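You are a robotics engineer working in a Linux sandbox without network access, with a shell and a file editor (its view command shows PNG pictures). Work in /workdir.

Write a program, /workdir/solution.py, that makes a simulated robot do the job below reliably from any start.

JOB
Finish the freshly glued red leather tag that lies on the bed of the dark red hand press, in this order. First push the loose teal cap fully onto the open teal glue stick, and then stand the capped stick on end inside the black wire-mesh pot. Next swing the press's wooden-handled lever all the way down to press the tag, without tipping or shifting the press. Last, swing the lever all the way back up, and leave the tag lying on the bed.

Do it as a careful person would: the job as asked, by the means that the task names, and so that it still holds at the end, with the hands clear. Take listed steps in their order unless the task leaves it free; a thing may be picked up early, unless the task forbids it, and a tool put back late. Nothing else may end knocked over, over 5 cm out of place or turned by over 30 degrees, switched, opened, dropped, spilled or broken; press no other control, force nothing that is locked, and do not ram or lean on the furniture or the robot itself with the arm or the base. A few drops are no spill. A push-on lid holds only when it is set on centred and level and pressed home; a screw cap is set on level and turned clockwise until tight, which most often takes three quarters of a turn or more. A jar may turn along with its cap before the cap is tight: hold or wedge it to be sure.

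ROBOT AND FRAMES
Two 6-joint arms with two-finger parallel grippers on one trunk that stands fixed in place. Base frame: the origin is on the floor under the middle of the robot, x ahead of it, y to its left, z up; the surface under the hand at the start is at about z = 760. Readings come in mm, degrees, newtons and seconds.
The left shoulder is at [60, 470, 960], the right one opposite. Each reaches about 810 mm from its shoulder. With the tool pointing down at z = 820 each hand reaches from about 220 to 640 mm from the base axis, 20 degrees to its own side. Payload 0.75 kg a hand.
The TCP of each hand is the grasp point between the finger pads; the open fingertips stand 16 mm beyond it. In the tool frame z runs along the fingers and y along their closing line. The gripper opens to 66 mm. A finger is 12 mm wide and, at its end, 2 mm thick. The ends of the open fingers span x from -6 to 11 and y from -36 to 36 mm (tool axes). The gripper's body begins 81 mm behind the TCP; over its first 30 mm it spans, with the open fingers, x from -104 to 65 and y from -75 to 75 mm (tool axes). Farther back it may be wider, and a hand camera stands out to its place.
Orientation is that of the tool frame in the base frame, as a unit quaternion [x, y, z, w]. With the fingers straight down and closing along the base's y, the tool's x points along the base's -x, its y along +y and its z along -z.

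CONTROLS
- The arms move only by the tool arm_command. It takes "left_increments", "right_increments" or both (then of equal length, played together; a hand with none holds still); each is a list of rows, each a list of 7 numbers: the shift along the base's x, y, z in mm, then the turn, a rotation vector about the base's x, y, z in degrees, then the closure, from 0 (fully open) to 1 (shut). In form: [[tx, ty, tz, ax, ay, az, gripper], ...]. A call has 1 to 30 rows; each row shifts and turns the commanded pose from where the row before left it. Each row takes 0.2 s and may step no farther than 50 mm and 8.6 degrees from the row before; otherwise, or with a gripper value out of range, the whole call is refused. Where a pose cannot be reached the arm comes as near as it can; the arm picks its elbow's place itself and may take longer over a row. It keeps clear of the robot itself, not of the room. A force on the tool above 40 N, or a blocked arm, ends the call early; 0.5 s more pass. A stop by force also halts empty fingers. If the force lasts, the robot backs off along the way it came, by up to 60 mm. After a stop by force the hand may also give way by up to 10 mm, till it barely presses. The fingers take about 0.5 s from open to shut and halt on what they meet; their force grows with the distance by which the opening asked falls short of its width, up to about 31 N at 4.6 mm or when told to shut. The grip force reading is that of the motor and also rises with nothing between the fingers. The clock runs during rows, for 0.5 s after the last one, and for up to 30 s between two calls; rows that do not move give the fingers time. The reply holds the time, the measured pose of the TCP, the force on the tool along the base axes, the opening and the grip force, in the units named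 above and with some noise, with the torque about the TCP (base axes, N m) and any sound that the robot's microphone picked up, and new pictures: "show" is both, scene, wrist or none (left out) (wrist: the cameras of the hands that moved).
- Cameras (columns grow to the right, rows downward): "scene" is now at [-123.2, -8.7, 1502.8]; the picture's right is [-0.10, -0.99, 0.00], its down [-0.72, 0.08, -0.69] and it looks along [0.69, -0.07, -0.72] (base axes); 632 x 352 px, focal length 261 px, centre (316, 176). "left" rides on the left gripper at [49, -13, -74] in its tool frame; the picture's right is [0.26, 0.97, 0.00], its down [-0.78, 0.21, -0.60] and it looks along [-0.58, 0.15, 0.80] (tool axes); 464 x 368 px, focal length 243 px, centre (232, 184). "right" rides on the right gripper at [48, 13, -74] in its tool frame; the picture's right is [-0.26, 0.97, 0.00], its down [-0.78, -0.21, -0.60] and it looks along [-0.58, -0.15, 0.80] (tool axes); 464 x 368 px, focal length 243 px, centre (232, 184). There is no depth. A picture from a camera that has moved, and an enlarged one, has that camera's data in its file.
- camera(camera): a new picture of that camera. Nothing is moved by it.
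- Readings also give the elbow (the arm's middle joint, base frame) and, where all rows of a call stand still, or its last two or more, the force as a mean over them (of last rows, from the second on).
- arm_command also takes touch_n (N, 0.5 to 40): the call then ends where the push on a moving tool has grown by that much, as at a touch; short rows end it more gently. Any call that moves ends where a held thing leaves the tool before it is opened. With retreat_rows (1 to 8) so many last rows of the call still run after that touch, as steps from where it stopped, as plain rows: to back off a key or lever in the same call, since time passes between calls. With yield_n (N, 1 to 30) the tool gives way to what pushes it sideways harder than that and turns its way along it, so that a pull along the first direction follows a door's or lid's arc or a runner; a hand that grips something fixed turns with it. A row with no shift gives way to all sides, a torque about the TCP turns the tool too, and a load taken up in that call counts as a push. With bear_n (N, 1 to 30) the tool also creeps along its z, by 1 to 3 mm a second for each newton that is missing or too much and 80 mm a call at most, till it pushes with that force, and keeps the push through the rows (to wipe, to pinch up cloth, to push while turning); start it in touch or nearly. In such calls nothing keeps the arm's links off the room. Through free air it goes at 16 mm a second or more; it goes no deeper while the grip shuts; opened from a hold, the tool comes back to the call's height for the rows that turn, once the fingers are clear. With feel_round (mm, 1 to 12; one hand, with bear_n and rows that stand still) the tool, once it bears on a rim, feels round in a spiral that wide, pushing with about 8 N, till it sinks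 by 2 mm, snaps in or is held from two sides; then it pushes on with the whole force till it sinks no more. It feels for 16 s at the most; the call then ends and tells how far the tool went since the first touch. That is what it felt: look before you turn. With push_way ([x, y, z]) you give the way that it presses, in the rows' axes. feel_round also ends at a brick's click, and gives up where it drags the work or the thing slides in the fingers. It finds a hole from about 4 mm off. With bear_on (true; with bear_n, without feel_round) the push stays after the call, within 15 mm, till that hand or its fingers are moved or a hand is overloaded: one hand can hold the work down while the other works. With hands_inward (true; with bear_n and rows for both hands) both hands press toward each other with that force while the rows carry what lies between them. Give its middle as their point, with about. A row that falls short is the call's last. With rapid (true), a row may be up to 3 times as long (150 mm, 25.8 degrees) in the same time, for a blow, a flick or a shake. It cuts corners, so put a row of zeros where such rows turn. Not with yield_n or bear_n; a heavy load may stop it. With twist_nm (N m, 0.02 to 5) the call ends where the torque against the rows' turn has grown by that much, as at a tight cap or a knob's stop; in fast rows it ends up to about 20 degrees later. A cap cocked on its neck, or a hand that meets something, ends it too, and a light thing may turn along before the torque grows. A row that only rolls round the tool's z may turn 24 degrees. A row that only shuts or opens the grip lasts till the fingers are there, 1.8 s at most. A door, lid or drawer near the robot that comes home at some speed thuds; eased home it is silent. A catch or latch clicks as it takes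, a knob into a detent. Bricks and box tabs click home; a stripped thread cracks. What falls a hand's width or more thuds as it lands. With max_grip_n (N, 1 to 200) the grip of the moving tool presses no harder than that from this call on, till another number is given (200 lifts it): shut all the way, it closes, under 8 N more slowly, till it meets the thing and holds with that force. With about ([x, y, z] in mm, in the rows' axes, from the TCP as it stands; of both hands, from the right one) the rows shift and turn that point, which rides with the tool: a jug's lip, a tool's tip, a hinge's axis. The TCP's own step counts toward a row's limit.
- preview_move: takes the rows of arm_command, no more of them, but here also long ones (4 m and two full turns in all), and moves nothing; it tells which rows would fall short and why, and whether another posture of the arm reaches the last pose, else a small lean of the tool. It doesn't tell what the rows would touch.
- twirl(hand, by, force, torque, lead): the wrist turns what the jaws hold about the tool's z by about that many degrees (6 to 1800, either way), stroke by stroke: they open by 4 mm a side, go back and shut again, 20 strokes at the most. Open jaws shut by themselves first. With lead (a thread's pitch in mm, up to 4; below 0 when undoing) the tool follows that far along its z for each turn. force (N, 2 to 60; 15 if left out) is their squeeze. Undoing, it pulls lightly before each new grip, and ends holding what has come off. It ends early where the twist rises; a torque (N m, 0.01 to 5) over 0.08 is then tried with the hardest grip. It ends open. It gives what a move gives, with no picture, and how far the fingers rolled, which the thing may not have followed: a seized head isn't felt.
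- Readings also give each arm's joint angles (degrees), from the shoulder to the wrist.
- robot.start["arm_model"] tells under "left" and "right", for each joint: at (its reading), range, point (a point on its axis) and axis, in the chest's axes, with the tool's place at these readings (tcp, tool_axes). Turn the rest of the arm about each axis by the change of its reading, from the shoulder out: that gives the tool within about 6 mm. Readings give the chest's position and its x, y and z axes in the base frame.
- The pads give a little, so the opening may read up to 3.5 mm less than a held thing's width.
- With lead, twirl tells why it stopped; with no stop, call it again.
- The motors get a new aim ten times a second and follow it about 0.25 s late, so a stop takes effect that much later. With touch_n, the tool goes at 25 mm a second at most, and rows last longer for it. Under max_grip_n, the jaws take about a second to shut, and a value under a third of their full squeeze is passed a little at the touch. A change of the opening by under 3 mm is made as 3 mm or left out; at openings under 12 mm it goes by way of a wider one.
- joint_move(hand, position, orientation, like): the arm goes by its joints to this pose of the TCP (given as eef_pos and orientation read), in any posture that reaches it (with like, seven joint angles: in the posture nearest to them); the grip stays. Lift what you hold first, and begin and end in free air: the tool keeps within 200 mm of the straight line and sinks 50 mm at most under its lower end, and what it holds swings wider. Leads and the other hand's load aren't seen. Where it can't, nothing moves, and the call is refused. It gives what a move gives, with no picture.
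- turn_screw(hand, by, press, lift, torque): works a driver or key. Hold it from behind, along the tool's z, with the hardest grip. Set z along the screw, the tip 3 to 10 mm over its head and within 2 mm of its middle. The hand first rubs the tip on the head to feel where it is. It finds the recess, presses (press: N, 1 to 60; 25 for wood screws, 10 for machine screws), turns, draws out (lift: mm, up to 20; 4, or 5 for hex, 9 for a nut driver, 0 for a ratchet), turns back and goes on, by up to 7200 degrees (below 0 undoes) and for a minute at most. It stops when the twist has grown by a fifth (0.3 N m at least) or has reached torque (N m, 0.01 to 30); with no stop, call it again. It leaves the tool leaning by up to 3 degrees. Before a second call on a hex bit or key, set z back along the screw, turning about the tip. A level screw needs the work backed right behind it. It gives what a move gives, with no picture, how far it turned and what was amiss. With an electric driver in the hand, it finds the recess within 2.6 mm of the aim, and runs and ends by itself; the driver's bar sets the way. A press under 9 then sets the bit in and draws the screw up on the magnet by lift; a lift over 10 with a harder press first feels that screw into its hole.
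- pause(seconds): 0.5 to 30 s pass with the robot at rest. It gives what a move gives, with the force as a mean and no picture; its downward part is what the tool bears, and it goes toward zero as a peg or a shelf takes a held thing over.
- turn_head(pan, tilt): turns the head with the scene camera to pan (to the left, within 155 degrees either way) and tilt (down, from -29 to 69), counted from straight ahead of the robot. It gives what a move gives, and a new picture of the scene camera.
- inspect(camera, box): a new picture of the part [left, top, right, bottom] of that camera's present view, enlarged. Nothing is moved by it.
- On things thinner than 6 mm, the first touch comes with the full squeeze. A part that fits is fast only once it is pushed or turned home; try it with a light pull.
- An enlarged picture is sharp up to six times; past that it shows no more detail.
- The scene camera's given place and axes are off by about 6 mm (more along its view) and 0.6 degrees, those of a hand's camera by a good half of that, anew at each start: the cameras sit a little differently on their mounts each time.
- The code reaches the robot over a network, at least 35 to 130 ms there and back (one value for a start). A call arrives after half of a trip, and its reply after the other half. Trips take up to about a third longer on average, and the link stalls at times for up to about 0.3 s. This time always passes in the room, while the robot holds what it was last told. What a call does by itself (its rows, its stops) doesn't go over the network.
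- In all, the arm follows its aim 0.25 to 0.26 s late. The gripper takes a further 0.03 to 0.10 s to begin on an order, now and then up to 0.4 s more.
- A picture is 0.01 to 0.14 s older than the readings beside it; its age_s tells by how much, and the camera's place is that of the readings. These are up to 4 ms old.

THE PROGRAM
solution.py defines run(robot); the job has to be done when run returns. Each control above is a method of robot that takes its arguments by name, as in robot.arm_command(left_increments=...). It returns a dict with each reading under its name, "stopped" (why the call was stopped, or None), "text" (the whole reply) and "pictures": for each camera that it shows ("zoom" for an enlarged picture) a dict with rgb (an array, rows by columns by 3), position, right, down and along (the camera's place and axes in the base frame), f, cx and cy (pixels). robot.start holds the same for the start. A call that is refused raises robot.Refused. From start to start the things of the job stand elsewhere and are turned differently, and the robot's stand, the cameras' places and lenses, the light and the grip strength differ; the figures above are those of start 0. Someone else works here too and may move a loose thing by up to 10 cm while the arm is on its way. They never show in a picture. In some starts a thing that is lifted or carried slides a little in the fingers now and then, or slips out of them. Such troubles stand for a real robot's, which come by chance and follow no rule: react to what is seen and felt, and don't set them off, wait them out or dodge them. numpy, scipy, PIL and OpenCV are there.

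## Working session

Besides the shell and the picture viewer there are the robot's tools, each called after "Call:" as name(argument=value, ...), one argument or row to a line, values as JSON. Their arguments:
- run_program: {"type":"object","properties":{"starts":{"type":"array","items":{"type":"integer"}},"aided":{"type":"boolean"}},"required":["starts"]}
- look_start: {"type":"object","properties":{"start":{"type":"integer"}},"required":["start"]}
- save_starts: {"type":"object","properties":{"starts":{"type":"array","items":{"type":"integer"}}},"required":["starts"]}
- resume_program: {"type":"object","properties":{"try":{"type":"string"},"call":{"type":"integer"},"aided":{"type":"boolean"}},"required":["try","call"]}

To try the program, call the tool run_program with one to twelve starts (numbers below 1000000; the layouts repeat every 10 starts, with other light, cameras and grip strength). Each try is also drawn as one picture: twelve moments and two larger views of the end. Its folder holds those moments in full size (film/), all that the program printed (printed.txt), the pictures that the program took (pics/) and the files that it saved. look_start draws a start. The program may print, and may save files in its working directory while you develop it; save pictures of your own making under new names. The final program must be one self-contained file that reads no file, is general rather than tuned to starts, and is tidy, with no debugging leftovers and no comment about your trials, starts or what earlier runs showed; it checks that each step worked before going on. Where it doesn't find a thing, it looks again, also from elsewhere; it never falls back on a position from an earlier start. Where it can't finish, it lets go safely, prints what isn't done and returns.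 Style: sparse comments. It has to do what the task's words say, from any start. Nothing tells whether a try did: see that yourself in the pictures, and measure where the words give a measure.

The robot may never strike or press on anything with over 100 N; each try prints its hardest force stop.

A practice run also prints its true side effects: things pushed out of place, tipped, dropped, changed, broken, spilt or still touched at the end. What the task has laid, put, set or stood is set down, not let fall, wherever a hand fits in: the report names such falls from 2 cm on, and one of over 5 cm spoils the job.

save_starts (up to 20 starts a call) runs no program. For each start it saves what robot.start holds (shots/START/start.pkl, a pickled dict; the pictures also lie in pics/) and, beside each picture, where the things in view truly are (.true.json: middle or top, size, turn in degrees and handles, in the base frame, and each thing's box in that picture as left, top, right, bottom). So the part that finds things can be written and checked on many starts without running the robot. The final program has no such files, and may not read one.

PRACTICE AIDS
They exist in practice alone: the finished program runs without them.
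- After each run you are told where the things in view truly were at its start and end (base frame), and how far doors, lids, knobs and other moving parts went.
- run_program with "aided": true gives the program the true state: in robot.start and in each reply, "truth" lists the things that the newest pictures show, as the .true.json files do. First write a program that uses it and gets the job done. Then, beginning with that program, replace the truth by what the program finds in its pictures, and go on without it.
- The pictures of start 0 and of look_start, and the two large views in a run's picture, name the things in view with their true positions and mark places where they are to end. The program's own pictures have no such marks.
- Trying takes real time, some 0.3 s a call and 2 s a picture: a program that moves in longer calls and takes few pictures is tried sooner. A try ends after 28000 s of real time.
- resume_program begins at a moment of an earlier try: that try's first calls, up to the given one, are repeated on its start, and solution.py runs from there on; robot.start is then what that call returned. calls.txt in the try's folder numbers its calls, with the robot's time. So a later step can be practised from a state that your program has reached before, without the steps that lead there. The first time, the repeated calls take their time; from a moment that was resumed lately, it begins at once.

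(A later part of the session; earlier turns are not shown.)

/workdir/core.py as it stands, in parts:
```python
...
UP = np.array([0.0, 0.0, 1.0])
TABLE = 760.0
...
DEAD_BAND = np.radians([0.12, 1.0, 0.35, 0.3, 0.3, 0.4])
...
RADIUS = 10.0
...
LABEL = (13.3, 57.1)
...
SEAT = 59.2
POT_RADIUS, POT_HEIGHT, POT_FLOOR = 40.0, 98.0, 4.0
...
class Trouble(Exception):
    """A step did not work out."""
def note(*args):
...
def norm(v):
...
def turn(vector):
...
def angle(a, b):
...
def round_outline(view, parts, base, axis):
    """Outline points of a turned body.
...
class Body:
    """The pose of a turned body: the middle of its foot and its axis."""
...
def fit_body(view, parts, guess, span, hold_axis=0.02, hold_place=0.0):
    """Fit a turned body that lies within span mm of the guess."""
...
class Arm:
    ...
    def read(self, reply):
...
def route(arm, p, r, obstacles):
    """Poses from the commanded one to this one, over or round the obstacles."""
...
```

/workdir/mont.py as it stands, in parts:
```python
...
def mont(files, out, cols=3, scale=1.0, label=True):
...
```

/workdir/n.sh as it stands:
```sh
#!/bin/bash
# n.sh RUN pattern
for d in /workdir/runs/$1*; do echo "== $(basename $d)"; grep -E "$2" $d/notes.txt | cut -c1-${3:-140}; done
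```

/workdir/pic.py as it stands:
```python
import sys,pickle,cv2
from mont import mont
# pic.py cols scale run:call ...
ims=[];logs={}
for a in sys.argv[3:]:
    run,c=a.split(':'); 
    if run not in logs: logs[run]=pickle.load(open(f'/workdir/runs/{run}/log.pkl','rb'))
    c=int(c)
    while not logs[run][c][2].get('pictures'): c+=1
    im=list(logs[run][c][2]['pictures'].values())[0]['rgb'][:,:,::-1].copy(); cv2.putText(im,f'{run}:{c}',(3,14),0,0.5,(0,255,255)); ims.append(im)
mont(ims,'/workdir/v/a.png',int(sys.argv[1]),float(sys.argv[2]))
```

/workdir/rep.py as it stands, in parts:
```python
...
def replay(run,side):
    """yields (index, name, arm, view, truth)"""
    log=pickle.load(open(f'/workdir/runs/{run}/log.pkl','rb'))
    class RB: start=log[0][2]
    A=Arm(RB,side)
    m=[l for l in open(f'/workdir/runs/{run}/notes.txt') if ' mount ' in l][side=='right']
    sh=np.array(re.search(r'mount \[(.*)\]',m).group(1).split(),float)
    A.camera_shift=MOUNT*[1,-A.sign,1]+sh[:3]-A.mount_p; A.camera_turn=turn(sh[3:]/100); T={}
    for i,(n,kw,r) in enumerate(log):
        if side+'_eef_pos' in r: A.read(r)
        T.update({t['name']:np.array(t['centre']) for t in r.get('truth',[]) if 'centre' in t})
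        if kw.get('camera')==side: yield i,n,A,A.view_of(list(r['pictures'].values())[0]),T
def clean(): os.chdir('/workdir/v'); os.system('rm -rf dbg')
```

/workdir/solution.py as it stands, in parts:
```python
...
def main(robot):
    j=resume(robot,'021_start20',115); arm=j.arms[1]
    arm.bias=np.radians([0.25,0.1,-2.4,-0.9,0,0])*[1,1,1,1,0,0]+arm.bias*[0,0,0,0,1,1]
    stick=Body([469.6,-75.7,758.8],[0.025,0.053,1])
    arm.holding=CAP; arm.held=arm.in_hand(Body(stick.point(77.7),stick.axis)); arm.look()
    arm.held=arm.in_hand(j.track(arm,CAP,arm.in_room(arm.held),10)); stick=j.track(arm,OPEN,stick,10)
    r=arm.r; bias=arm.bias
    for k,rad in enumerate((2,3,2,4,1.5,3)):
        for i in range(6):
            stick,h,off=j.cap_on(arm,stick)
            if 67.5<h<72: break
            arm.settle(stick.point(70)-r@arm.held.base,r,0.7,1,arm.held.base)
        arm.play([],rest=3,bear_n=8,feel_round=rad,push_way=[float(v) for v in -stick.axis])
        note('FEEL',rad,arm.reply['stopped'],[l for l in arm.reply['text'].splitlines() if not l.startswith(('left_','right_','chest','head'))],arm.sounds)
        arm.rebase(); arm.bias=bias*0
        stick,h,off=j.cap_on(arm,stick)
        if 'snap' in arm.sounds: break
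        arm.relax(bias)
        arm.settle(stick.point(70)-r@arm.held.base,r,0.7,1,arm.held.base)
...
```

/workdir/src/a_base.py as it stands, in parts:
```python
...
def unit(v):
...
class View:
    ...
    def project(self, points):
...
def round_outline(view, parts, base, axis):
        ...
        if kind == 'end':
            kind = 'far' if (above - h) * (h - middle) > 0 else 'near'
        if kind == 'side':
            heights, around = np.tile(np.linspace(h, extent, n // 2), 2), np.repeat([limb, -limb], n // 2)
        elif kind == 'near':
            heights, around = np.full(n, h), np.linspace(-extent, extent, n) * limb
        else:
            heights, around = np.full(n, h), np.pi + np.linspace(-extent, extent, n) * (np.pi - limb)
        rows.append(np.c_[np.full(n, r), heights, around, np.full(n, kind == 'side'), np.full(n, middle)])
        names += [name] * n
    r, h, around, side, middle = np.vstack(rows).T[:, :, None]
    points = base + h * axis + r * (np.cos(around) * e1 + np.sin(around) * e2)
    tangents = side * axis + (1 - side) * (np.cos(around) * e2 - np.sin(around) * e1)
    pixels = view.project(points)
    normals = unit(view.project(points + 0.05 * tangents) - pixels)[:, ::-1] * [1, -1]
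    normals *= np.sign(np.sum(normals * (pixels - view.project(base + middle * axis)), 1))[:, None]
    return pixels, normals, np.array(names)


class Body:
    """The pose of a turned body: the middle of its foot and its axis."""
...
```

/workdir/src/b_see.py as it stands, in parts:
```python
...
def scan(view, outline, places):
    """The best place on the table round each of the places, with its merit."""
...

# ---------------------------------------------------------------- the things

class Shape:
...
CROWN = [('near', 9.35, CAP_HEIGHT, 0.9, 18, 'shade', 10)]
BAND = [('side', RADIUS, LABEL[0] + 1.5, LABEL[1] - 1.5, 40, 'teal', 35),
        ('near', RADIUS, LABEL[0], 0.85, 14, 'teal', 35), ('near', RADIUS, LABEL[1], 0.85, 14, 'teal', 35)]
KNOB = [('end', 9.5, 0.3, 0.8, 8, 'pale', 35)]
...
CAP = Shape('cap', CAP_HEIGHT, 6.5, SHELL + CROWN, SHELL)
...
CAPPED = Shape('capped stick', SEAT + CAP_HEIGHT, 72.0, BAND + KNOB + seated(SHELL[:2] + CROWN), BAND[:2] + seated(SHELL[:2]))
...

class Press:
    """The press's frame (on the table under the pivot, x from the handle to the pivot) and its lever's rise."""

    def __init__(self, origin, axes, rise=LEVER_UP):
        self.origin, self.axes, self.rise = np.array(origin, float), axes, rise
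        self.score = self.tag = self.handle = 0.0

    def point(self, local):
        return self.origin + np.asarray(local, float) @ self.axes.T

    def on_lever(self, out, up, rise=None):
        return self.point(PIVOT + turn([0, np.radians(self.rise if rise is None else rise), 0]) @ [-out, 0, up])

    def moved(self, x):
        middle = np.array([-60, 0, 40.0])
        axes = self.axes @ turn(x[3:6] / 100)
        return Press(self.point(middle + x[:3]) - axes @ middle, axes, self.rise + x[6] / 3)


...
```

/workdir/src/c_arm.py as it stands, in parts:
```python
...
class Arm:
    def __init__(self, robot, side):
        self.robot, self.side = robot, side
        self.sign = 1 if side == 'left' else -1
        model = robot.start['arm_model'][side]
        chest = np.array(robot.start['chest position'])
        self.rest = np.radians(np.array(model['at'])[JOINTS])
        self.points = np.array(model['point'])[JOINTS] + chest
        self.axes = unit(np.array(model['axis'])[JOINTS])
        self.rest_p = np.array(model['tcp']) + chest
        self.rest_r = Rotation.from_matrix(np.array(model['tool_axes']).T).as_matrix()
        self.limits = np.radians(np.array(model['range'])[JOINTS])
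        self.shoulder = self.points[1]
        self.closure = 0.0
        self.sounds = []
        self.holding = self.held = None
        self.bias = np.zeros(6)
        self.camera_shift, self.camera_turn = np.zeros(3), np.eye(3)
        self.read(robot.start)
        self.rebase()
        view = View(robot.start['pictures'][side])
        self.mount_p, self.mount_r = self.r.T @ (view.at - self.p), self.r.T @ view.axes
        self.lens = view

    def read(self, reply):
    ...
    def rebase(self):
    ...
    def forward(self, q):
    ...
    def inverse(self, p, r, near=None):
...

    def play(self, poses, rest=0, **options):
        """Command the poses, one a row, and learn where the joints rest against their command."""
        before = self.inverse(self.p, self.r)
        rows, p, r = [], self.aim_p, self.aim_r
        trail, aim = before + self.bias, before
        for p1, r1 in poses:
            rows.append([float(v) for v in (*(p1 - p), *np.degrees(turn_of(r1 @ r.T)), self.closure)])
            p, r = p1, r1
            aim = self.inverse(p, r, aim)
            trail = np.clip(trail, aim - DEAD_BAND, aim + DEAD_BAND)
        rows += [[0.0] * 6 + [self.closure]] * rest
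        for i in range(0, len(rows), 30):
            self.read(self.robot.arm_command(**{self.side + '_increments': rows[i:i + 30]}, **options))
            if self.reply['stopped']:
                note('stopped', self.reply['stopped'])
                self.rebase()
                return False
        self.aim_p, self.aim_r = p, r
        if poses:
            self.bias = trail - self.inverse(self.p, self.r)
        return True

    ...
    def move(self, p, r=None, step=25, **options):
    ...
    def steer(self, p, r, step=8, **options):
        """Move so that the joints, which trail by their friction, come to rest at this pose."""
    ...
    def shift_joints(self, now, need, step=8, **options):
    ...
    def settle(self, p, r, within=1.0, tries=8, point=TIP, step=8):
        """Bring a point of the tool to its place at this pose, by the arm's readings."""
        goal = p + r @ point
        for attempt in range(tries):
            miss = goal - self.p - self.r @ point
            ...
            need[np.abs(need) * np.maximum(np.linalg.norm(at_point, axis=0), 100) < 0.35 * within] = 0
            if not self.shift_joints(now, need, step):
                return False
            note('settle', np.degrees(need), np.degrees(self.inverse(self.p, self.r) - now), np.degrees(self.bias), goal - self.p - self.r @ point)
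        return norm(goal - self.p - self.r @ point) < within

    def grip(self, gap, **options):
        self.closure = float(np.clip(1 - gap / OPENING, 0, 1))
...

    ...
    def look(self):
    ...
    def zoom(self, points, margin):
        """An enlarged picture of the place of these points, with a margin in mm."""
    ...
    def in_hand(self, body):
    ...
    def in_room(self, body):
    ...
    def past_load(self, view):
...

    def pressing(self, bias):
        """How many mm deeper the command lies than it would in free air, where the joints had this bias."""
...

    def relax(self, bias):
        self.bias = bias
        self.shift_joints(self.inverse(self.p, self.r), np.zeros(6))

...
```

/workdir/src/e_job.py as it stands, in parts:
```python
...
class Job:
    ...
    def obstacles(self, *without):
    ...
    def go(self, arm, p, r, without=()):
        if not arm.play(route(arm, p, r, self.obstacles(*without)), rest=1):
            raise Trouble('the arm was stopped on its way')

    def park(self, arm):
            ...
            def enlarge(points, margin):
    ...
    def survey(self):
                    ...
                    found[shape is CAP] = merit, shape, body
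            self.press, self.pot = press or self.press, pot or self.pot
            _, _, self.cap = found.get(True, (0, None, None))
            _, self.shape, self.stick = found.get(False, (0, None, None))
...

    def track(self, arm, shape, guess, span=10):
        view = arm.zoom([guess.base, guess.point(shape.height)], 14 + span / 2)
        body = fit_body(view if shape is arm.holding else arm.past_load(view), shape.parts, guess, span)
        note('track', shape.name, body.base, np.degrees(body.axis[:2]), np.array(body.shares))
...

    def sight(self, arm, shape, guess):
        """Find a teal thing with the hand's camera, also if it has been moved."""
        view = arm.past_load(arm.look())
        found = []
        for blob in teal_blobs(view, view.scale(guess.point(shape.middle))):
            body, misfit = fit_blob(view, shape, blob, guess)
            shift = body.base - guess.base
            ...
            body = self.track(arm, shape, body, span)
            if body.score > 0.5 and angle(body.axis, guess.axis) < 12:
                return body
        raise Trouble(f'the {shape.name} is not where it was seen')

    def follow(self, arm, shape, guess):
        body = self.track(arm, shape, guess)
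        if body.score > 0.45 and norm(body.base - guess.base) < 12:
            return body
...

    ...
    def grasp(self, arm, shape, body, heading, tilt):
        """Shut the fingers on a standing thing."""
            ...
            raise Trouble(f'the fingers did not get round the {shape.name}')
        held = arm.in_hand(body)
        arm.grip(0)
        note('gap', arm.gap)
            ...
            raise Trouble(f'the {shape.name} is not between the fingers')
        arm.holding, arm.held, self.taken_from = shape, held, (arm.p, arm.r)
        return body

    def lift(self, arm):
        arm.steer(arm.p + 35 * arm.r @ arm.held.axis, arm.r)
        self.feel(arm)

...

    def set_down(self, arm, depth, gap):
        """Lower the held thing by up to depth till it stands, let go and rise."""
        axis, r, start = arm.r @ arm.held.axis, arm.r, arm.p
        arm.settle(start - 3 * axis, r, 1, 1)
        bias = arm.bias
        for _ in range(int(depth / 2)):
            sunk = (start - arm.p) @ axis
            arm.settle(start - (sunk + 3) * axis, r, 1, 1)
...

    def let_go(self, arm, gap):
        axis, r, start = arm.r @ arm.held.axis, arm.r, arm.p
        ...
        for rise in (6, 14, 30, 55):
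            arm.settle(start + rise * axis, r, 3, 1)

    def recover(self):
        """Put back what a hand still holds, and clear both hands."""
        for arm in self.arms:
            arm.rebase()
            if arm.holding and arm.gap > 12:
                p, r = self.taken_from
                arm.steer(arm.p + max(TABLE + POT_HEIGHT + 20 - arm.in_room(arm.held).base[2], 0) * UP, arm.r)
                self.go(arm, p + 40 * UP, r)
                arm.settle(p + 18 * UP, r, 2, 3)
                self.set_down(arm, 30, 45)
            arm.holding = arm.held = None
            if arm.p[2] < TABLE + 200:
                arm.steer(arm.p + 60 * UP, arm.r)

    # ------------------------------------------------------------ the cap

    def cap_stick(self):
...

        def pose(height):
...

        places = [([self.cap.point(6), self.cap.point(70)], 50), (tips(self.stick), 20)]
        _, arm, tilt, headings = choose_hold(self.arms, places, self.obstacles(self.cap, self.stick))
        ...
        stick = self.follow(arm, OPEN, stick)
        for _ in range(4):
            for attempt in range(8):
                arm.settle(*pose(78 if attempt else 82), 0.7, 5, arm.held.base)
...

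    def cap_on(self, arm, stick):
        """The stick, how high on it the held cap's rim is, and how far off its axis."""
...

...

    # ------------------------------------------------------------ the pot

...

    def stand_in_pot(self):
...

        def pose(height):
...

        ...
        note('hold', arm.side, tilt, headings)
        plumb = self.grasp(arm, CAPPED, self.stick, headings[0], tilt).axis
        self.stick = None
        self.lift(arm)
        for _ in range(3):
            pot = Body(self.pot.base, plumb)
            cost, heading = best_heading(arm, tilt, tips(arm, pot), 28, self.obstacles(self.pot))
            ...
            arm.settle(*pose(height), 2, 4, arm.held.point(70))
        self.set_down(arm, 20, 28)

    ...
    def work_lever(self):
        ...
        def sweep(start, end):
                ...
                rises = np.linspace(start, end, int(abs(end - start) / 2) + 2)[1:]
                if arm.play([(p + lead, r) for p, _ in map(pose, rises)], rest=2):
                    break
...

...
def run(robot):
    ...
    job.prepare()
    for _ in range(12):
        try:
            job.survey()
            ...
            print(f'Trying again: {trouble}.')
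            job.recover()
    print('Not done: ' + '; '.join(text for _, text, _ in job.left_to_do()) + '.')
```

```bash
cd /workdir && cat > v/t4.py <<'E'
from rep import *
clean(); ims=[]
for run,calls in (('021_start21',(30,33)),('021_start25',(34,)),('021_start28',(44,)),('021_start20',(28,)),('021_start23',None)):
    N={int(m.group(1)):(np.array(m.group(2).split(),float),np.array(m.group(3).split(),float)) for m in re.finditer(r'\[(\d+)\] track open stick \[(.*?)\] \[(.*?)\]',open(f'/workdir/runs/{run}/notes.txt').read())}
    for i,n,A,v,T in replay(run,'right'):
        if i in (calls or [min(N)]):
            g=Body(N[i][0],np.r_[np.radians(N[i][1]),1]); b=fit_body(v,OPEN.parts,g,10); print(run,i,b.base-g.base,np.degrees(b.axis[:2]),np.array(b.shares))
import glob; mont(sorted(glob.glob('dbg/*.png')),'a.png',3,1.1,False)
E
python3 v/t4.py
```

```text
021_start21 30 [ 0.01  0.02 -0.03] [-1.22 -0.49] [0.7  0.93 0.64 0.   0.   0.  ]
021_start21 33 [-0.77 -0.51  1.74] [-0.35 -1.48] [0.82 0.93 0.14 0.   0.33 0.2 ]
021_start25 34 [ 0.02  0.01 -0.08] [-1.08  0.45] [0.7  0.79 0.5  0.   0.17 0.  ]
021_start28 44 [ 0.1   0.08 -0.29] [ 1.21 -1.35] [0.8 1.  0.  1.  1.  0.2]
021_start20 28 [-0.    0.01  0.  ] [1.42 3.16] [0.93 1.   0.43 1.   0.67 0.9 ]
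021_start23 29 [-0.01 -0.01 -0.  ] [-0.94  1.15] [0.8  1.   0.   1.   0.83 0.8 ]
```

View /workdir/v/a.png

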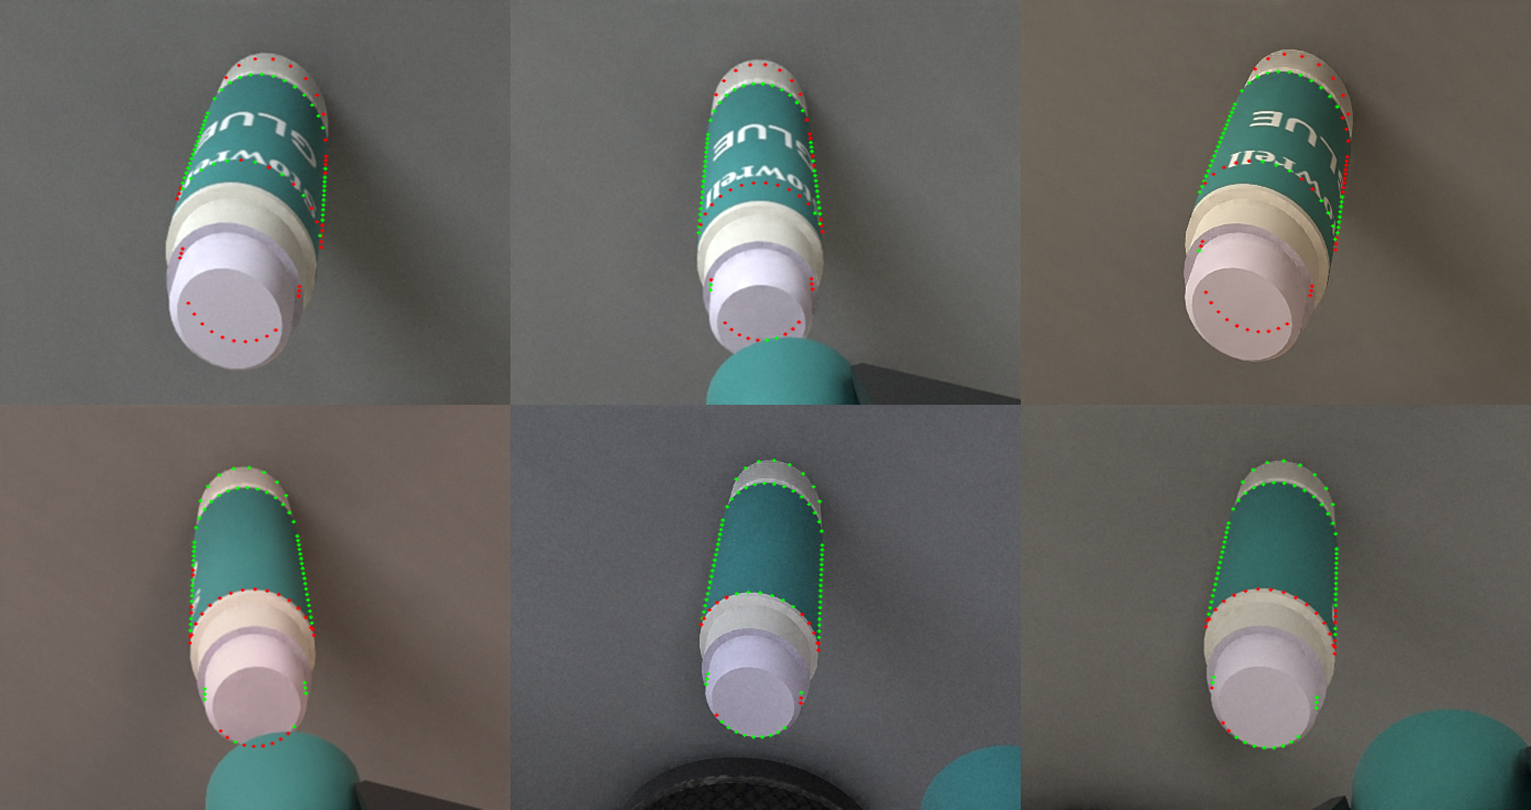

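```bash
cd /workdir && python3 - <<'E'
s=open('src/a_base.py').read()
old=s[s.index("        rows.append(np.c_[np.full(n, r)"):s.index("    return pixels, normals, np.array(names)\n\n\nclass Body")]
new='''        rows.append(np.c_[np.full(n, r), heights, around, np.full(n, kind == 'side'), np.full(n, (kind == 'near') * np.sign(h - middle))])
        names += [name] * n
    r, h, around, side, up = np.vstack(rows).T[:, :, None]
    radial = np.cos(around) * e1 + np.sin(around) * e2
    points = base + h * axis + r * radial
    tangents = side * axis + (1 - side) * np.cross(axis, radial)
    pixels = view.project(points)
    normals = unit(view.project(points + 0.05 * tangents) - pixels)[:, ::-1] * [1, -1]
    outward = view.project(points + np.where(up, up * axis, radial)) - pixels
    normals *= np.sign(np.sum(normals * outward, 1))[:, None]
'''
s=s.replace(old,new)
open('src/a_base.py','w').write(s)
E
python3 build.py; python3 v/t4.py
```

```text
1193 lines
021_start21 30 [0.26 0.08 0.71] [-2.84 -0.87] [0.6  0.93 0.36 0.   0.   0.1 ]
021_start21 33 [ 0.8   0.56 -1.6 ] [-2.64 -2.97] [0.65 0.71 0.57 0.25 0.   0.1 ]
021_start25 34 [-2.39 -0.35  4.77] [2.56 1.07] [0.88 1.   1.   1.   1.   0.8 ]
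021_start28 44 [ 0.1   0.08 -0.32] [ 1.21 -1.34] [0.8 1.  1.  1.  1.  0.2]
021_start20 28 [-0.01  0.    0.04] [1.4  3.16] [0.93 1.   1.   1.   0.67 0.9 ]
021_start23 29 [-0.17 -0.03  0.62] [-1.18  1.13] [0.8 1.  1.  1.  0.5 0.8]
```

```bash
cd /workdir && python3 - <<'E'
s=open('src/b_see.py').read()
s=s.replace('''# ---------------------------------------------------------------- the things
''','''def fit_freely(view, parts, guess, span):
    """Like fit_body; while the fit is poor, guesses that lean to and from the camera are tried too."""
    best = fit_body(view, parts, guess, span)
    across, middle = unit(np.cross(guess.axis, view.at - guess.base)), parts[0][6]
    for lean in (3.5, -3.5, 7, -7):
        if best.score < 0.8:
            axis = turn(across * np.radians(lean)) @ guess.axis
            best = max(best, fit_body(view, parts, Body(guess.point(middle) - middle * axis, axis), span), key=lambda b: b.score)
    return best


# ---------------------------------------------------------------- the things
''')
s=s.replace('''class Press:''','''def stick_in(view, pot):
    """The capped stick if it stands in the pot, whose rim and mesh break its teal patch up."""
    _, base = next(scan(view, lambda base: round_outline(view, CAPPED.parts, base, pot.axis), [pot.point(POT_FLOOR)]))
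    stick = fit_body(view, CAPPED.parts, Body(base, pot.axis), 3, 0.5, 0.2)
    note('in pot', stick.base, stick.score, np.array(stick.shares))
    return stick if stick.score > 0.55 and stick.upright() else None


class Press:''')
s=s.replace("BAND = [('side', RADIUS, LABEL[0] + 1.5, LABEL[1] - 1.5,","BAND = [('side', RADIUS, LABEL[0] + 1.5, LABEL[1] - 3,")
open('src/b_see.py','w').write(s)

s=open('src/c_arm.py').read()
s=s.replace('''        self.holding = self.held = None
''','''        self.holding = self.held = None
        self.plumb = UP
''')
s=s.replace('''    def play(self, poses, rest=0, **options):''','''    def play(self, poses, rest=0, may_stop=False, **options):''')
s=s.replace('''                self.rebase()
                return False
''','''                self.rebase()
                if may_stop:
                    return False
                raise Trouble(f'the {self.side} arm was stopped')
''')
s=s.replace('''            if not self.shift_joints(now, need, step):
                return False
''','''            self.shift_joints(now, need, step)
''')
s=s.replace('''    def grip(self''','''    def advance(self, way, depth):
        """Go along the way in short steps till the tool stays behind, then stop pushing; tells whether it did."""
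        start, r, bias = self.p, self.r, self.bias
        need = self.inverse(start + depth * way, r) - self.inverse(start, r)
        lead = bias + DEAD_BAND * np.clip(need / np.radians(0.4), -1, 1)
        gone = [0, 0, 0]
        for asked in np.arange(3, depth + 9, 3):
            self.move(*self.forward(self.inverse(start + asked * way, r) + lead)[:2])
            gone.append((self.p - start) @ way)
            note('advance', float(asked), gone[-1], self.force[2])
            if asked - gone[-1] > 6 and gone[-1] - gone[-3] < 2:
                self.relax(bias)
                return True
        return False

    def grip(self''')
old=s[s.index("    def pressing("):s.index("    def relax(")]
s=s.replace(old,'')
s=s.replace('''    def relax(self, bias):
''','''    def relax(self, bias):
        """Stop pushing, given how the joints rested against their command in free air."""
''')
open('src/c_arm.py','w').write(s)

s=open('src/e_job.py').read()
s=s.replace('''        if not arm.play(route(arm, p, r, self.obstacles(*without)), rest=1):
            raise Trouble('the arm was stopped on its way')
''','''        arm.play(route(arm, p, r, self.obstacles(*without)), rest=1)
''')
s=s.replace('''            self.press, self.pot = press or self.press, pot or self.pot
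''','''            if pot and False not in found and self.seated:
                inside = stick_in(enlarge(pot.point(45), 70), pot)
                found.update({False: (1, CAPPED, inside)} if inside else {})
            self.press, self.pot = press or self.press, pot or self.pot
''')
s=s.replace("body = fit_body(view if shape is arm.holding else arm.past_load(view), shape.parts, guess, span)","body = fit_freely(view if shape is arm.holding else arm.past_load(view), shape.parts, guess, span)")
s=s.replace('''        view = arm.past_load(arm.look())
        found = []
''','''        view = arm.past_load(arm.look())
        guess = Body(guess.base, arm.plumb) if guess.upright() else guess
        found = []
''')
s=s.replace('''            if body.score > 0.5 and angle(body.axis, guess.axis) < 12:
                return body
''','''            if body.score > 0.62 and angle(body.axis, guess.axis) < 12:
                arm.plumb = body.axis if body.upright() else arm.plumb
                return body
''')
s=s.replace("if body.score > 0.45 and norm(body.base - guess.base) < 12:","if body.score > 0.55 and norm(body.base - guess.base) < 12 and angle(body.axis, guess.axis) < 8:")
old=s[s.index("    def set_down("):s.index("    def let_go(")]
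s=s.replace(old,'''    def set_down(self, arm, depth, gap):
        """Lower the held thing by up to depth till it stands, let go and rise."""
        if not arm.advance(-arm.plumb, depth):
            raise Trouble(f'the {arm.holding.name} found nothing to stand on')
        self.let_go(arm, gap)

''')
s=s.replace("axis, r, start = arm.r @ arm.held.axis, arm.r, arm.p\n        arm.grip(gap)","r, start = arm.r, arm.p\n        arm.grip(gap)").replace("arm.settle(start + rise * axis, r, 3, 1)","arm.settle(start + rise * arm.plumb, r, 3, 1)")
s=s.replace("arm.steer(arm.p + 35 * arm.r @ arm.held.axis, arm.r)","arm.steer(arm.p + 35 * arm.plumb, arm.r)")
old=s[s.index("    def recover("):s.index("    # ------------------------------------------------------------ the cap")]
s=s.replace(old,'''    def recover(self):
        """Put back what a hand still holds, and clear both hands."""
        for arm in self.arms:
            if arm.holding and arm.gap > 12:
                if self.taken_from:
                    p, r = self.taken_from
                    arm.steer(arm.p + max(TABLE + POT_HEIGHT + 20 - arm.in_room(arm.held).base[2], 0) * UP, arm.r)
                    self.go(arm, p + 40 * UP, r)
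                    arm.settle(p + 15 * UP, r, 2, 3)
                    arm.advance(-arm.plumb, 35)
                self.let_go(arm, 45)
            arm.holding = arm.held = None
            if arm.p[2] < TABLE + 200:
                arm.steer(arm.p + 60 * UP, arm.r)

''')
old=s[s.index("        for _ in range(4):\n            for attempt in range(8):"):s.index("    def cap_on(")]
s=s.replace(old,'''        height, off = 97, 0
        for _ in range(24):
            if off < 1.2 and 75 < height < 81:
                arm.settle(*pose(69.5), 0.7, 1, arm.held.base)
            else:
                arm.settle(*pose(82 if height > 90 else 78), 0.9, 3, arm.held.base)
            self.stick = stick
            height, off = self.cap_on(arm)
            stick = self.stick
            if height < 72.3 and off < 2.5:
                return self.push_home(arm)
        raise Trouble('the cap did not come in line with the stick')

''')
old=s[s.index("    def cap_on("):s.index("    # ------------------------------------------------------------ the pot")]
s=s.replace(old,'''    def cap_on(self, arm):
        """How high on the stick the held cap's rim is, and how far off its axis."""
        view = arm.zoom([self.stick.base, self.stick.point(100)], 12)
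        cap = fit_freely(view, CAP.parts, arm.in_room(arm.held), 3)
        if arm.gap < 12 or cap.score < 0.5:
            raise Trouble('the cap has slipped')
        arm.held = arm.in_hand(cap)
        stick = fit_freely(arm.past_load(view), BAND + KNOB, self.stick, 6)
        height = (cap.base - stick.base) @ stick.axis
        note('rel', height, (cap.base - stick.point(height))[:2], angle(cap.axis, stick.axis), stick.score, cap.score, np.degrees(stick.axis[:2]), arm.force[2])
        if stick.score < 0.5:
            raise Trouble('the stick is not under the cap')
        self.stick = stick
        return height, norm(cap.base - stick.point(height))

    def push_home(self, arm):
        """With the cap round the glue, feel for the stick's neck and push till the cap snaps on."""
        self.taken_from = None
        bias, heard = arm.bias, len(arm.sounds)
        for force in (11, 12, 14, 16, 18, 22, 26):
            arm.play([], rest=3, may_stop=True, bear_n=force, feel_round=2.5, push_way=(-arm.plumb).tolist())
            arm.relax(bias)
            self.seated = 'snap' in arm.sounds[heard:]
            height, _ = self.cap_on(arm)
            note('push', force, arm.sounds[heard:])
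            upright = Body(self.stick.base, arm.plumb)
            if angle(self.stick.axis, arm.plumb) > 2.5:
                arm.settle(upright.point(height) - arm.r @ arm.held.base, arm.r, 1.5, 2, arm.held.base)
            if height < SEAT + 2.5 and (self.seated or force > 25):
                self.seated = True
                return self.let_go(arm, 45)
        raise Trouble('the cap does not go on')

''')
s=s.replace('''        plumb = self.grasp(arm, CAPPED, self.stick, headings[0], tilt).axis
''','''        self.grasp(arm, CAPPED, self.stick, headings[0], tilt)
''').replace("Body(self.pot.base, plumb)","Body(self.pot.base, arm.plumb)")
s=s.replace("        held = arm.in_hand(body)\n        arm.grip(0)","        held, arm.plumb = arm.in_hand(body), body.axis\n        arm.grip(0)").replace("(arm.p, arm.r)\n        return body\n","(arm.p, arm.r)\n")
s=s.replace("self.set_down(arm, 20, 28)","self.set_down(arm, 25, 28)")
s=s.replace("for p, _ in map(pose, rises)], rest=2):","for p, _ in map(pose, rises)], rest=2, may_stop=True):")
s=s.replace("for _ in range(12):\n        try:","for _ in range(7):\n        try:")
s=s.replace('''            job.recover()
    print''','''            try:
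                job.recover()
            except (Trouble, robot.Refused):
                pass
    print''')
s=s.replace('''        places = [([self.cap.point(6)''','''        if self.cap is None or not (self.cap.upright() and self.stick.upright()):
            raise Trouble('TODO posture')
        places = [([self.cap.point(6)''')
open('src/e_job.py','w').write(s)
E
python3 build.py dev
```

```text
1226 lines
```

Call:
run_program(
  starts=[21,23,25,27,28],
  aided=true,
)

```text
start 21: the program ran to its end; ended at 203 s after 148 calls; force stops 0; side effects: none; picture: runs/025_start21/film.png
truly, at the start (base frame, mm): glue stick middle [336.0, -11.0, 797.0], turned -54.0 degrees; tool pot middle [524.0, -69.0, 809.0], turned -160.0 degrees; press lever middle [491.0, 100.0, 902.0], turned to -48.0 degrees (shut -48.0, open 1.0); red leather blank middle [498.0, 100.0, 791.0], turned -90.0 degrees; embossing press middle [467.0, 100.0, 792.0], turned -90.0 degrees; glue cap middle [430.0, -150.0, 770.0], turned -90.0 degrees
truly, at the end (base frame, mm): glue stick middle [533.0, -59.0, 801.0], turned -69.0 degrees; tool pot middle [524.0, -69.0, 809.0], turned -160.0 degrees; press lever middle [491.0, 100.0, 902.0], turned to -48.0 degrees (shut -48.0, open 1.0); microfibre cloth middle [387.0, 483.0, 763.0], its own corners [[265.0, 609.0, 763.0], [260.0, 370.0, 764.0], [502.0, 363.0, 763.0], [506.0, 601.0, 763.0]], 100% lying open; purple gem jar middle [542.0, -247.0, 782.0], turned -90.0 degrees; gold star snap box middle [557.0, -355.0, 773.0], turned -91.0 degrees; red leather blank middle [498.0, 100.0, 791.0], turned -90.0 degrees; ribbon slide middle [557.0, -302.0, 763.0], turned -90.0 degrees
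truly, parts that move: press lever turns from -48 (shut) to 1 (open) degrees: -48 at the start, -48 to 0.3 on the way, -48 at the end; teal setter grip slides from 0 (shut) to 40 (open) mm: -0 at the start, -0 to -0 on the way, -0 at the end; organiser lid turns from 0 (shut) to 144 (open) degrees: 144.1 at the start, 144.1 to 144.1 on the way, 144.1 at the end; red setter grip slides from 0 (shut) to 40 (open) mm: -0 at the start, -0 to -0 on the way, -0 at the end

start 23: the program ran to its end; ended at 191 s after 146 calls; force stops 0; side effects: none; picture: runs/025_start23/film.png
truly, at the start (base frame, mm): glue stick middle [465.0, -86.0, 797.0], turned 156.0 degrees; tool pot middle [589.0, -89.0, 809.0], turned -29.0 degrees; press lever middle [491.0, 100.0, 902.0], turned to -48.0 degrees (shut -48.0, open 1.0); glue cap middle [430.0, -150.0, 770.0], turned -90.0 degrees; red leather blank middle [498.0, 100.0, 791.0], turned -90.0 degrees; embossing press middle [467.0, 100.0, 792.0], turned -90.0 degrees; torn envelope middle [547.0, -190.0, 782.0], turned -90.0 degrees; purple gem jar middle [542.0, -247.0, 782.0], turned -90.0 degrees; topaz gem jar middle [562.0, -247.0, 782.0], turned -90.0 degrees
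truly, at the end (base frame, mm): glue stick middle [600.0, -78.0, 801.0], turned 150.0 degrees; tool pot middle [589.0, -89.0, 809.0], turned -29.0 degrees; press lever middle [491.0, 100.0, 902.0], turned to -48.0 degrees (shut -48.0, open 1.0); microfibre cloth middle [387.0, 483.0, 763.0], its own corners [[265.0, 609.0, 763.0], [260.0, 370.0, 764.0], [502.0, 363.0, 763.0], [506.0, 602.0, 763.0]], 100% lying open; eyelet pot lid middle [549.0, -411.0, 788.0], turned -90.0 degrees; purple gem jar middle [542.0, -247.0, 782.0], turned -90.0 degrees; gold star snap box middle [557.0, -355.0, 773.0], turned -91.0 degrees
truly, parts that move: press lever turns from -48 (shut) to 1 (open) degrees: -48 at the start, -48 to 0.3 on the way, -48 at the end; teal setter grip slides from 0 (shut) to 40 (open) mm: -0 at the start, -0 to -0 on the way, -0 at the end; organiser lid turns from 0 (shut) to 144 (open) degrees: 144.1 at the start, 144.1 to 144.1 on the way, 144.1 at the end; red setter grip slides from 0 (shut) to 40 (open) mm: -0 at the start, -0 to -0 on the way, -0 at the end

start 25: the program ran to its end; ended at 277 s after 233 calls; force stops 0; side effects: none; picture: runs/025_start25/film.png
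truly, at the start (base frame, mm): glue stick middle [356.0, 16.0, 797.0], turned -97.0 degrees; tool pot middle [534.0, 11.0, 809.0], turned 151.0 degrees; press lever middle [541.0, 150.0, 902.0], turned to -48.0 degrees (shut -48.0, open 1.0); glue cap middle [480.0, -100.0, 770.0], turned -90.0 degrees; red leather blank middle [548.0, 150.0, 791.0], turned -90.0 degrees; embossing press middle [517.0, 150.0, 792.0], turned -90.0 degrees; torn envelope middle [597.0, -140.0, 782.0], turned -90.0 degrees
truly, at the end (base frame, mm): glue stick middle [550.0, -4.0, 801.0], turned -84.0 degrees; tool pot middle [534.0, 11.0, 809.0], turned 151.0 degrees; press lever middle [541.0, 150.0, 902.0], turned to -48.0 degrees (shut -48.0, open 1.0); microfibre cloth middle [437.0, 533.0, 763.0], its own corners [[315.0, 659.0, 763.0], [310.0, 420.0, 764.0], [552.0, 413.0, 763.0], [556.0, 652.0, 763.0]], 100% lying open
truly, parts that move: press lever turns from -48 (shut) to 1 (open) degrees: -48 at the start, -48 to 0.3 on the way, -48 at the end; teal setter grip slides from 0 (shut) to 40 (open) mm: -0 at the start, -0 to -0 on the way, -0 at the end; organiser lid turns from 0 (shut) to 144 (open) degrees: 144.1 at the start, 144.1 to 144.1 on the way, 144.1 at the end; red setter grip slides from 0 (shut) to 40 (open) mm: -0 at the start, -0 to -0 on the way, -0 at the end

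start 27: the program ran to its end; ended at 193 s after 150 calls; force stops 0; side effects: none; picture: runs/025_start27/film.png
truly, at the start (base frame, mm): glue stick middle [309.0, -57.0, 797.0], turned -66.0 degrees; tool pot middle [649.0, 154.0, 809.0], turned -123.0 degrees; press lever middle [491.0, 200.0, 902.0], turned to -48.0 degrees (shut -48.0, open 1.0); red leather blank middle [498.0, 200.0, 791.0], turned -90.0 degrees; embossing press middle [467.0, 200.0, 792.0], turned -90.0 degrees; glue cap middle [430.0, -50.0, 770.0], turned -90.0 degrees; torn envelope middle [547.0, -90.0, 782.0], turned -90.0 degrees; purple gem jar middle [542.0, -147.0, 782.0], turned -90.0 degrees; gilding wax lid middle [600.0, 430.0, 778.0], turned -90.0 degrees; topaz gem jar middle [562.0, -147.0, 782.0], turned -90.0 degrees
truly, at the end (base frame, mm): glue stick middle [666.0, 142.0, 801.0], turned -30.0 degrees; tool pot middle [648.0, 153.0, 809.0], turned -123.0 degrees; press lever middle [491.0, 200.0, 902.0], turned to -48.0 degrees (shut -48.0, open 1.0); red leather blank middle [498.0, 200.0, 791.0], turned -90.0 degrees; embossing press middle [467.0, 200.0, 792.0], turned -90.0 degrees; microfibre cloth middle [387.0, 583.0, 763.0], its own corners [[265.0, 709.0, 763.0], [260.0, 470.0, 764.0], [502.0, 463.0, 763.0], [506.0, 702.0, 763.0]], 100% lying open; gold star snap box middle [557.0, -255.0, 773.0], turned -91.0 degrees
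truly, parts that move: press lever turns from -48 (shut) to 1 (open) degrees: -48 at the start, -48 to 0.3 on the way, -48 at the end; teal setter grip slides from 0 (shut) to 40 (open) mm: -0 at the start, -0 to -0 on the way, -0 at the end; red setter grip slides from 0 (shut) to 40 (open) mm: -0 at the start, -0 to -0 on the way, -0 at the end; organiser lid turns from 0 (shut) to 144 (open) degrees: 144.1 at the start, 144.1 to 144.1 on the way, 144.1 at the end

start 28: the program crashed; ended at 374 s after 328 calls; force stops 0; side effects: none; picture: runs/025_start28/film.png
truly, at the start (base frame, mm): glue stick middle [353.0, -113.0, 797.0], turned 70.0 degrees; tool pot middle [454.0, -46.0, 809.0], turned 67.0 degrees; press lever middle [491.0, 100.0, 902.0], turned to -48.0 degrees (shut -48.0, open 1.0); glue cap middle [430.0, -150.0, 770.0], turned -90.0 degrees; torn envelope middle [547.0, -190.0, 782.0], turned -90.0 degrees; red leather blank middle [498.0, 100.0, 791.0], turned -90.0 degrees; embossing press middle [467.0, 100.0, 792.0], turned -90.0 degrees; purple gem jar middle [542.0, -247.0, 782.0], turned -90.0 degrees; topaz gem jar middle [562.0, -247.0, 782.0], turned -90.0 degrees; amber gem jar middle [582.0, -247.0, 782.0], turned -90.0 degrees; ribbon slide middle [557.0, -302.0, 763.0], turned -90.0 degrees; mauve gem jar middle [602.0, -247.0, 782.0], turned -90.0 degrees; gold star snap box middle [557.0, -355.0, 773.0], turned -91.0 degrees; bead organiser middle [601.0, -300.0, 787.0], turned -90.0 degrees; rose gem jar middle [622.0, -247.0, 782.0], turned -90.0 degrees; seed bead bag middle [634.0, -188.0, 788.0], turned -90.0 degrees
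truly, at the end (base frame, mm): glue stick middle [358.0, -107.0, 797.0], turned 74.0 degrees; tool pot middle [454.0, -46.0, 809.0], turned 67.0 degrees; press lever middle [491.0, 100.0, 902.0], turned to -48.0 degrees (shut -48.0, open 1.0); glue cap middle [358.0, -107.0, 829.0], turned -75.0 degrees; torn envelope middle [547.0, -190.0, 782.0], turned -90.0 degrees; black button middle [571.0, -168.0, 773.0], turned -70.0 degrees; purple gem jar middle [542.0, -247.0, 782.0], turned -90.0 degrees; red leather blank middle [498.0, 100.0, 791.0], turned -90.0 degrees; embossing press middle [467.0, 100.0, 792.0], turned -90.0 degrees; topaz gem jar middle [562.0, -247.0, 782.0], turned -90.0 degrees; amber gem jar middle [582.0, -247.0, 782.0], turned -90.0 degrees; mauve gem jar middle [602.0, -247.0, 782.0], turned -90.0 degrees; leaf charm packet middle [625.0, -189.0, 768.0], turned -90.0 degrees; seed bead bag middle [634.0, -188.0, 788.0], turned -90.0 degrees; rose gem jar middle [622.0, -247.0, 782.0], turned -90.0 degrees; bead organiser middle [601.0, -300.0, 787.0], turned -90.0 degrees
truly, parts that move: press lever turns from -48 (shut) to 1 (open) degrees: -48 at the start, -48 to -48 on the way, -48 at the end; teal setter grip slides from 0 (shut) to 40 (open) mm: -0 at the start, -0 to -0 on the way, -0 at the end
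Traceback (most recent call last):
  File "/workdir/wrap.py", line 20, in run
    try: main(robot)
         ~~~~^^^^^^^
  File "/workdir/core.py", line 1253, in run
    print('Not done: ' + '; '.join(text for _, text, _ in job.left_to_do()) + '.')
                                                          ~~~~~~~~~~~~~~^^
  File "/workdir/core.py", line 1230, in left_to_do
    (self.stand_in_pot, 'the glue stick does not stand in the pot', self.in_pot()),
                                                                    ~~~~~~~~~~~^^
  File "/workdir/core.py", line 1138, in in_pot
    return self.shape is CAPPED and self.stick.upright() and norm((self.stick.base - self.pot.base)[:2]) < POT_RADIUS
                                    ^^^^^^^^^^^^^^^^^^
AttributeError: 'NoneType' object has no attribute 'upright'
```

```bash
cd /workdir
./n.sh 025 'Trying|Done|Not done|push|in pot' 110 | uniq | head -60;  grep -vE "identify|route|press|\] pot|down" runs/025_start28/notes.txt | awk -F'[][]' '($2>=55 && $2<=125)' | cut -c1-130
```

```text
== 025_start21
[46] push 11 []
[50] push 12 ['snap']
[121] in pot [539.53 -54.82 767.48] 0.81 [0.7  1.   0.14 1.   1.   1.   0.89]
[148] in pot [538.92 -54.82 768.13] 0.8 [0.68 1.   0.14 1.   1.   1.   0.89]
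Done: the stick is capped and stands in the pot, and the tag is pressed.
== 025_start23
[45] push 11 ['snap']
[117] in pot [597.52 -82.36 759.04] 0.74 [0.7  1.   0.   1.   1.   1.   0.44]
[146] in pot [597.55 -82.34 759.11] 0.77 [0.78 1.   0.   1.   1.   1.   0.56]
Done: the stick is capped and stands in the pot, and the tag is pressed.
== 025_start25
Trying again: the stick is not under the cap.
Trying again: the pot is not where it was seen.
[205] in pot [545.89   5.35 771.55] 0.84 [0.65 1.   0.71 0.88 1.   1.   0.83]
[233] in pot [546.54   5.39 770.82] 0.84 [0.65 1.   0.71 0.88 1.   1.   0.83]
Done: the stick is capped and stands in the pot, and the tag is pressed.
== 025_start27
[46] push 11 ['snap']
[122] in pot [664.17 140.93 765.65] 0.81 [0.75 1.   0.   1.   1.   1.   0.89]
[150] in pot [664.69 141.03 765.18] 0.82 [0.8  1.   0.   1.   1.   1.   0.83]
Done: the stick is capped and stands in the pot, and the tag is pressed.
== 025_start28
[49] push 11 ['snap']
Trying again: the pot is not where it was seen.
[61] survey capped stick None [ 344.68 -113.11  760.  ] [441.92 -43.19 760.  ] [537.04 101.6  760.  ]
[61] hold right 12 [51.42126025319545, 48.17736425470522]
[63] blob [ 3.54 -1.45  8.02] 0.18
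[64] track capped stick [ 349.1  -113.49  761.68] [ 1.33 -1.32] [0.82 1.   0.86 1.   1.   0.94 0.22]
[66] track capped stick [ 350.55 -113.71  761.96] [ 1.18 -1.45] [0.85 1.   0.86 1.   1.   0.94 0.22]
[66] grasp 50 [-2.62 -2.33 49.15]
[69] track capped stick [ 352.11 -114.65  761.55] [ 1.16 -1.39] [0.88 1.   0.86 1.   1.   0.94 0.22]
[69] grasp 20 [ 0.85 -2.72 18.95]
[74] track capped stick [ 352.98 -115.26  761.04] [ 1.18 -1.26] [0.82 1.   0.86 1.   1.   1.   0.39]
[74] grasp 0 [ 0.81 -1.84  0.04]
[75] gap 18.9
[77] track capped stick [ 353.2  -117.03  793.81] [ 0.21 -0.02] [0.85 1.   0.86 1.   1.   0.88 0.38]
[79] track capped stick [311.64 -60.31 874.75] [1.97 0.3 ] [0.8  1.   0.   1.   0.33 1.   0.94]
[80] follow pot [443.77 -41.48 759.19] [ 1.19 -1.23] [1.   0.42 0.93]
[86] advance 3.0 1.21 4.7
[87] advance 6.0 3.11 6.5
[88] advance 9.0 5.71 6.7
[89] advance 12.0 9.21 5.8
[90] advance 15.0 12.3 5.4
[91] advance 18.0 14.11 8.3
[92] advance 21.0 14.22 10.2
[104] survey capped stick None [ 345.38 -113.75  760.  ] [441.91 -43.18 760.  ] [537.05 101.57 760.  ]
[104] hold right 12 [51.30337139545822, 48.17853778376796]
[106] blob [ 3.97 -1.54  8.07] 0.14
[107] track capped stick [ 350.16 -114.18  761.8 ] [ 1.33 -1.34] [0.8  1.   0.86 1.   1.   0.94 0.28]
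[109] track capped stick [ 351.52 -114.58  761.82] [ 1.19 -1.41] [0.82 1.   0.86 1.   1.   0.89 0.28]
[109] grasp 50 [ 1.14 -3.98 50.21]
[113] track capped stick [ 353.13 -115.34  761.63] [ 1.14 -1.39] [0.88 1.   0.86 1.   1.   0.94 0.22]
[113] grasp 20 [-1.86 -2.37 19.58]
[118] track capped stick [ 353.85 -115.94  761.16] [ 1.25 -1.22] [0.82 1.   0.86 1.   1.   1.   1.  ]
[118] grasp 0 [-2.14 -1.47 -2.11]
[123] track capped stick [ 353.88 -115.83  761.33] [ 1.19 -1.28] [0.85 1.   0.86 1.   1.   1.   0.5 ]
[123] grasp 0 [-0.6   0.22 -1.05]
[124] gap 18.9
```

```bash
cd /workdir && grep -B7 "Trying" runs/025_start25/notes.txt | cut -c1-130; ls runs/025_start28/dbg/*c080* runs/025_start25/dbg/*c04* ; ./n.sh 025 'follow pot' 100 | head -50
```

```text
[35] track open stick [353.63   5.79 761.87] [2.78 0.54] [0.85 1.   1.   1.   1.   0.  ]
[39] rel 76.47 [-3.68 -1.84] 0.93 0.92 1.0 [2.77 0.53] -2.2
[43] rel 79.87 [-1.42 -0.45] 0.4 0.91 0.96 [2.69 0.59] -2.2
[47] rel 80.18 [-0.99  0.32] 0.11 0.92 0.98 [2.71 0.63] 6.1
[49] rel 70.08 [-0.86  0.03] 0.84 0.91 0.98 [2.75 0.6 ] 0.9
[50] stopped stopped in row 3 (right hand): it sank and bears again, or is held from two sides; the commanded pose is now the meas
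[52] rel 70.49 [-0.28 -0.26] 2.07 0.49 1.0 [2.92 4.37] 0.0
Trying again: the stick is not under the cap.
--
[77] grasp 0 [-1.76 -0.21 -1.31]
[78] gap 19.1
[80] track capped stick [361.41  19.93 797.75] [-1.06  0.12] [0.95 1.   0.86 0.75 0.69 1.   1.  ]
[80] route 0 None 87.1
[82] track capped stick [397.04  26.91 858.25] [-0.01 -0.67] [0.97 1.   0.93 0.62 0.69 1.   1.  ]
[83] pot [532.25   2.02 767.51] [0.9 0.5 1. ]
[83] follow pot [532.34   1.83 768.37] [-1.6   0.57] [0.9 0.5 1. ]
Trying again: the pot is not where it was seen.
--
[121] grasp 0 [-1.54  0.99 -0.89]
[122] gap 19.1
[124] track capped stick [364.41  19.54 798.25] [-1.74  0.19] [0.95 1.   0.86 0.75 0.88 1.   1.  ]
[124] route 0 None 87.53
[126] track capped stick [397.46  25.22 860.22] [-0.12 -0.67] [0.95 1.   0.93 0.75 0.88 1.   0.92]
[127] pot [532.57   2.24 767.55] [0.9  0.58 1.  ]
[127] follow pot [532.62   2.03 768.42] [-1.58  0.54] [0.9  0.58 1.  ]
Trying again: the pot is not where it was seen.
runs/025_start25/dbg/023_c043.png
runs/025_start25/dbg/024_c043.png
runs/025_start25/dbg/025_c047.png
runs/025_start25/dbg/026_c047.png
runs/025_start25/dbg/027_c049.png
runs/025_start25/dbg/028_c049.png
runs/025_start28/dbg/043_c080.png
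runs/025_start28/dbg/044_c080.png
runs/025_start28/dbg/045_c080.png
== 025_start21
[81] follow pot [517.8  -76.66 754.05] [1.74 0.43] [1.   1.   0.94]
[84] follow pot [517.72 -74.73 760.43] [1.74 0.41] [0. 1. 0.]
[87] follow pot [518.01 -74.7  760.55] [1.76 0.37] [0. 1. 0.]
[93] follow pot [519.78 -74.68 759.61] [1.86 0.29] [0. 1. 0.]
[98] follow pot [521.39 -74.76 759.24] [2.07 0.09] [0.33 0.96 0.  ]
== 025_start23
[76] follow pot [590.96 -89.77 763.17] [-0.75  0.77] [0.8  0.75 1.  ]
[79] follow pot [591.81 -92.18 761.77] [-0.75  0.77] [0. 1. 0.]
[84] follow pot [591.11 -91.71 761.66] [-0.76  0.78] [0. 1. 0.]
[90] follow pot [590.16 -90.6  761.13] [-0.79  0.84] [0. 1. 0.]
[96] follow pot [590.   -89.43 760.64] [-0.86  1.01] [0. 1. 0.]
== 025_start25
[83] follow pot [532.34   1.83 768.37] [-1.6   0.57] [0.9 0.5 1. ]
[127] follow pot [532.62   2.03 768.42] [-1.58  0.54] [0.9  0.58 1.  ]
[170] follow pot [532.55   2.68 769.16] [-1.73  0.42] [1.   0.92 1.  ]
[173] follow pot [538.18   8.58 766.01] [-1.73  0.43] [0. 1. 0.]
[177] follow pot [537.97   9.47 765.69] [-1.73  0.43] [0. 1. 0.]
[182] follow pot [537.53  12.77 764.56] [-2.5 -1.4] [0. 1. 0.]
[186] follow pot [536.33   8.91 763.97] [-1.72  0.6 ] [0.17 1.   0.  ]
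== 025_start27
[78] follow pot [646.56 157.25 758.42] [-0.39 -0.95] [0.85 0.97 0.  ]
[81] follow pot [651.02 156.99 761.8 ] [-0.39 -0.97] [0. 1. 0.]
[87] follow pot [651.42 156.82 761.94] [-0.4  -0.98] [0. 1. 0.]
[92] follow pot [650.08 155.99 761.66] [-0.48 -1.06] [0. 1. 0.]
[96] follow pot [649.68 155.38 761.24] [-0.5  -1.08] [0.33 0.96 0.  ]
== 025_start28
[80] follow pot [443.77 -41.48 759.19] [ 1.19 -1.23] [1.   0.42 0.93]
[129] follow pot [443.71 -41.58 759.02] [ 1.21 -1.26] [1.   0.25 0.86]
[174] follow pot [443.41 -41.3  759.83] [ 1.22 -1.21] [1.   0.33 0.88]
[218] follow pot [443.96 -41.26 758.67] [ 1.25 -1.25] [1.   0.25 0.93]
[263] follow pot [443.42 -41.55 759.96] [ 1.23 -1.27] [1.   0.17 0.8 ]
[307] follow pot [444.58 -41.58 758.29] [ 1.25 -1.22] [1.   0.08 0.93]
```

```bash
cd /workdir && python3 mont.py v/a.png 3 1 runs/025_start28/dbg/043_c080.png $(ls runs/025_start25/dbg/*c083* | head -1) runs/025_start25/dbg/*c177* runs/025_start25/dbg/*c182* $(ls runs/025_start25/dbg/*c052* | sed -n 1,2p)
```

```text
(no output)
```

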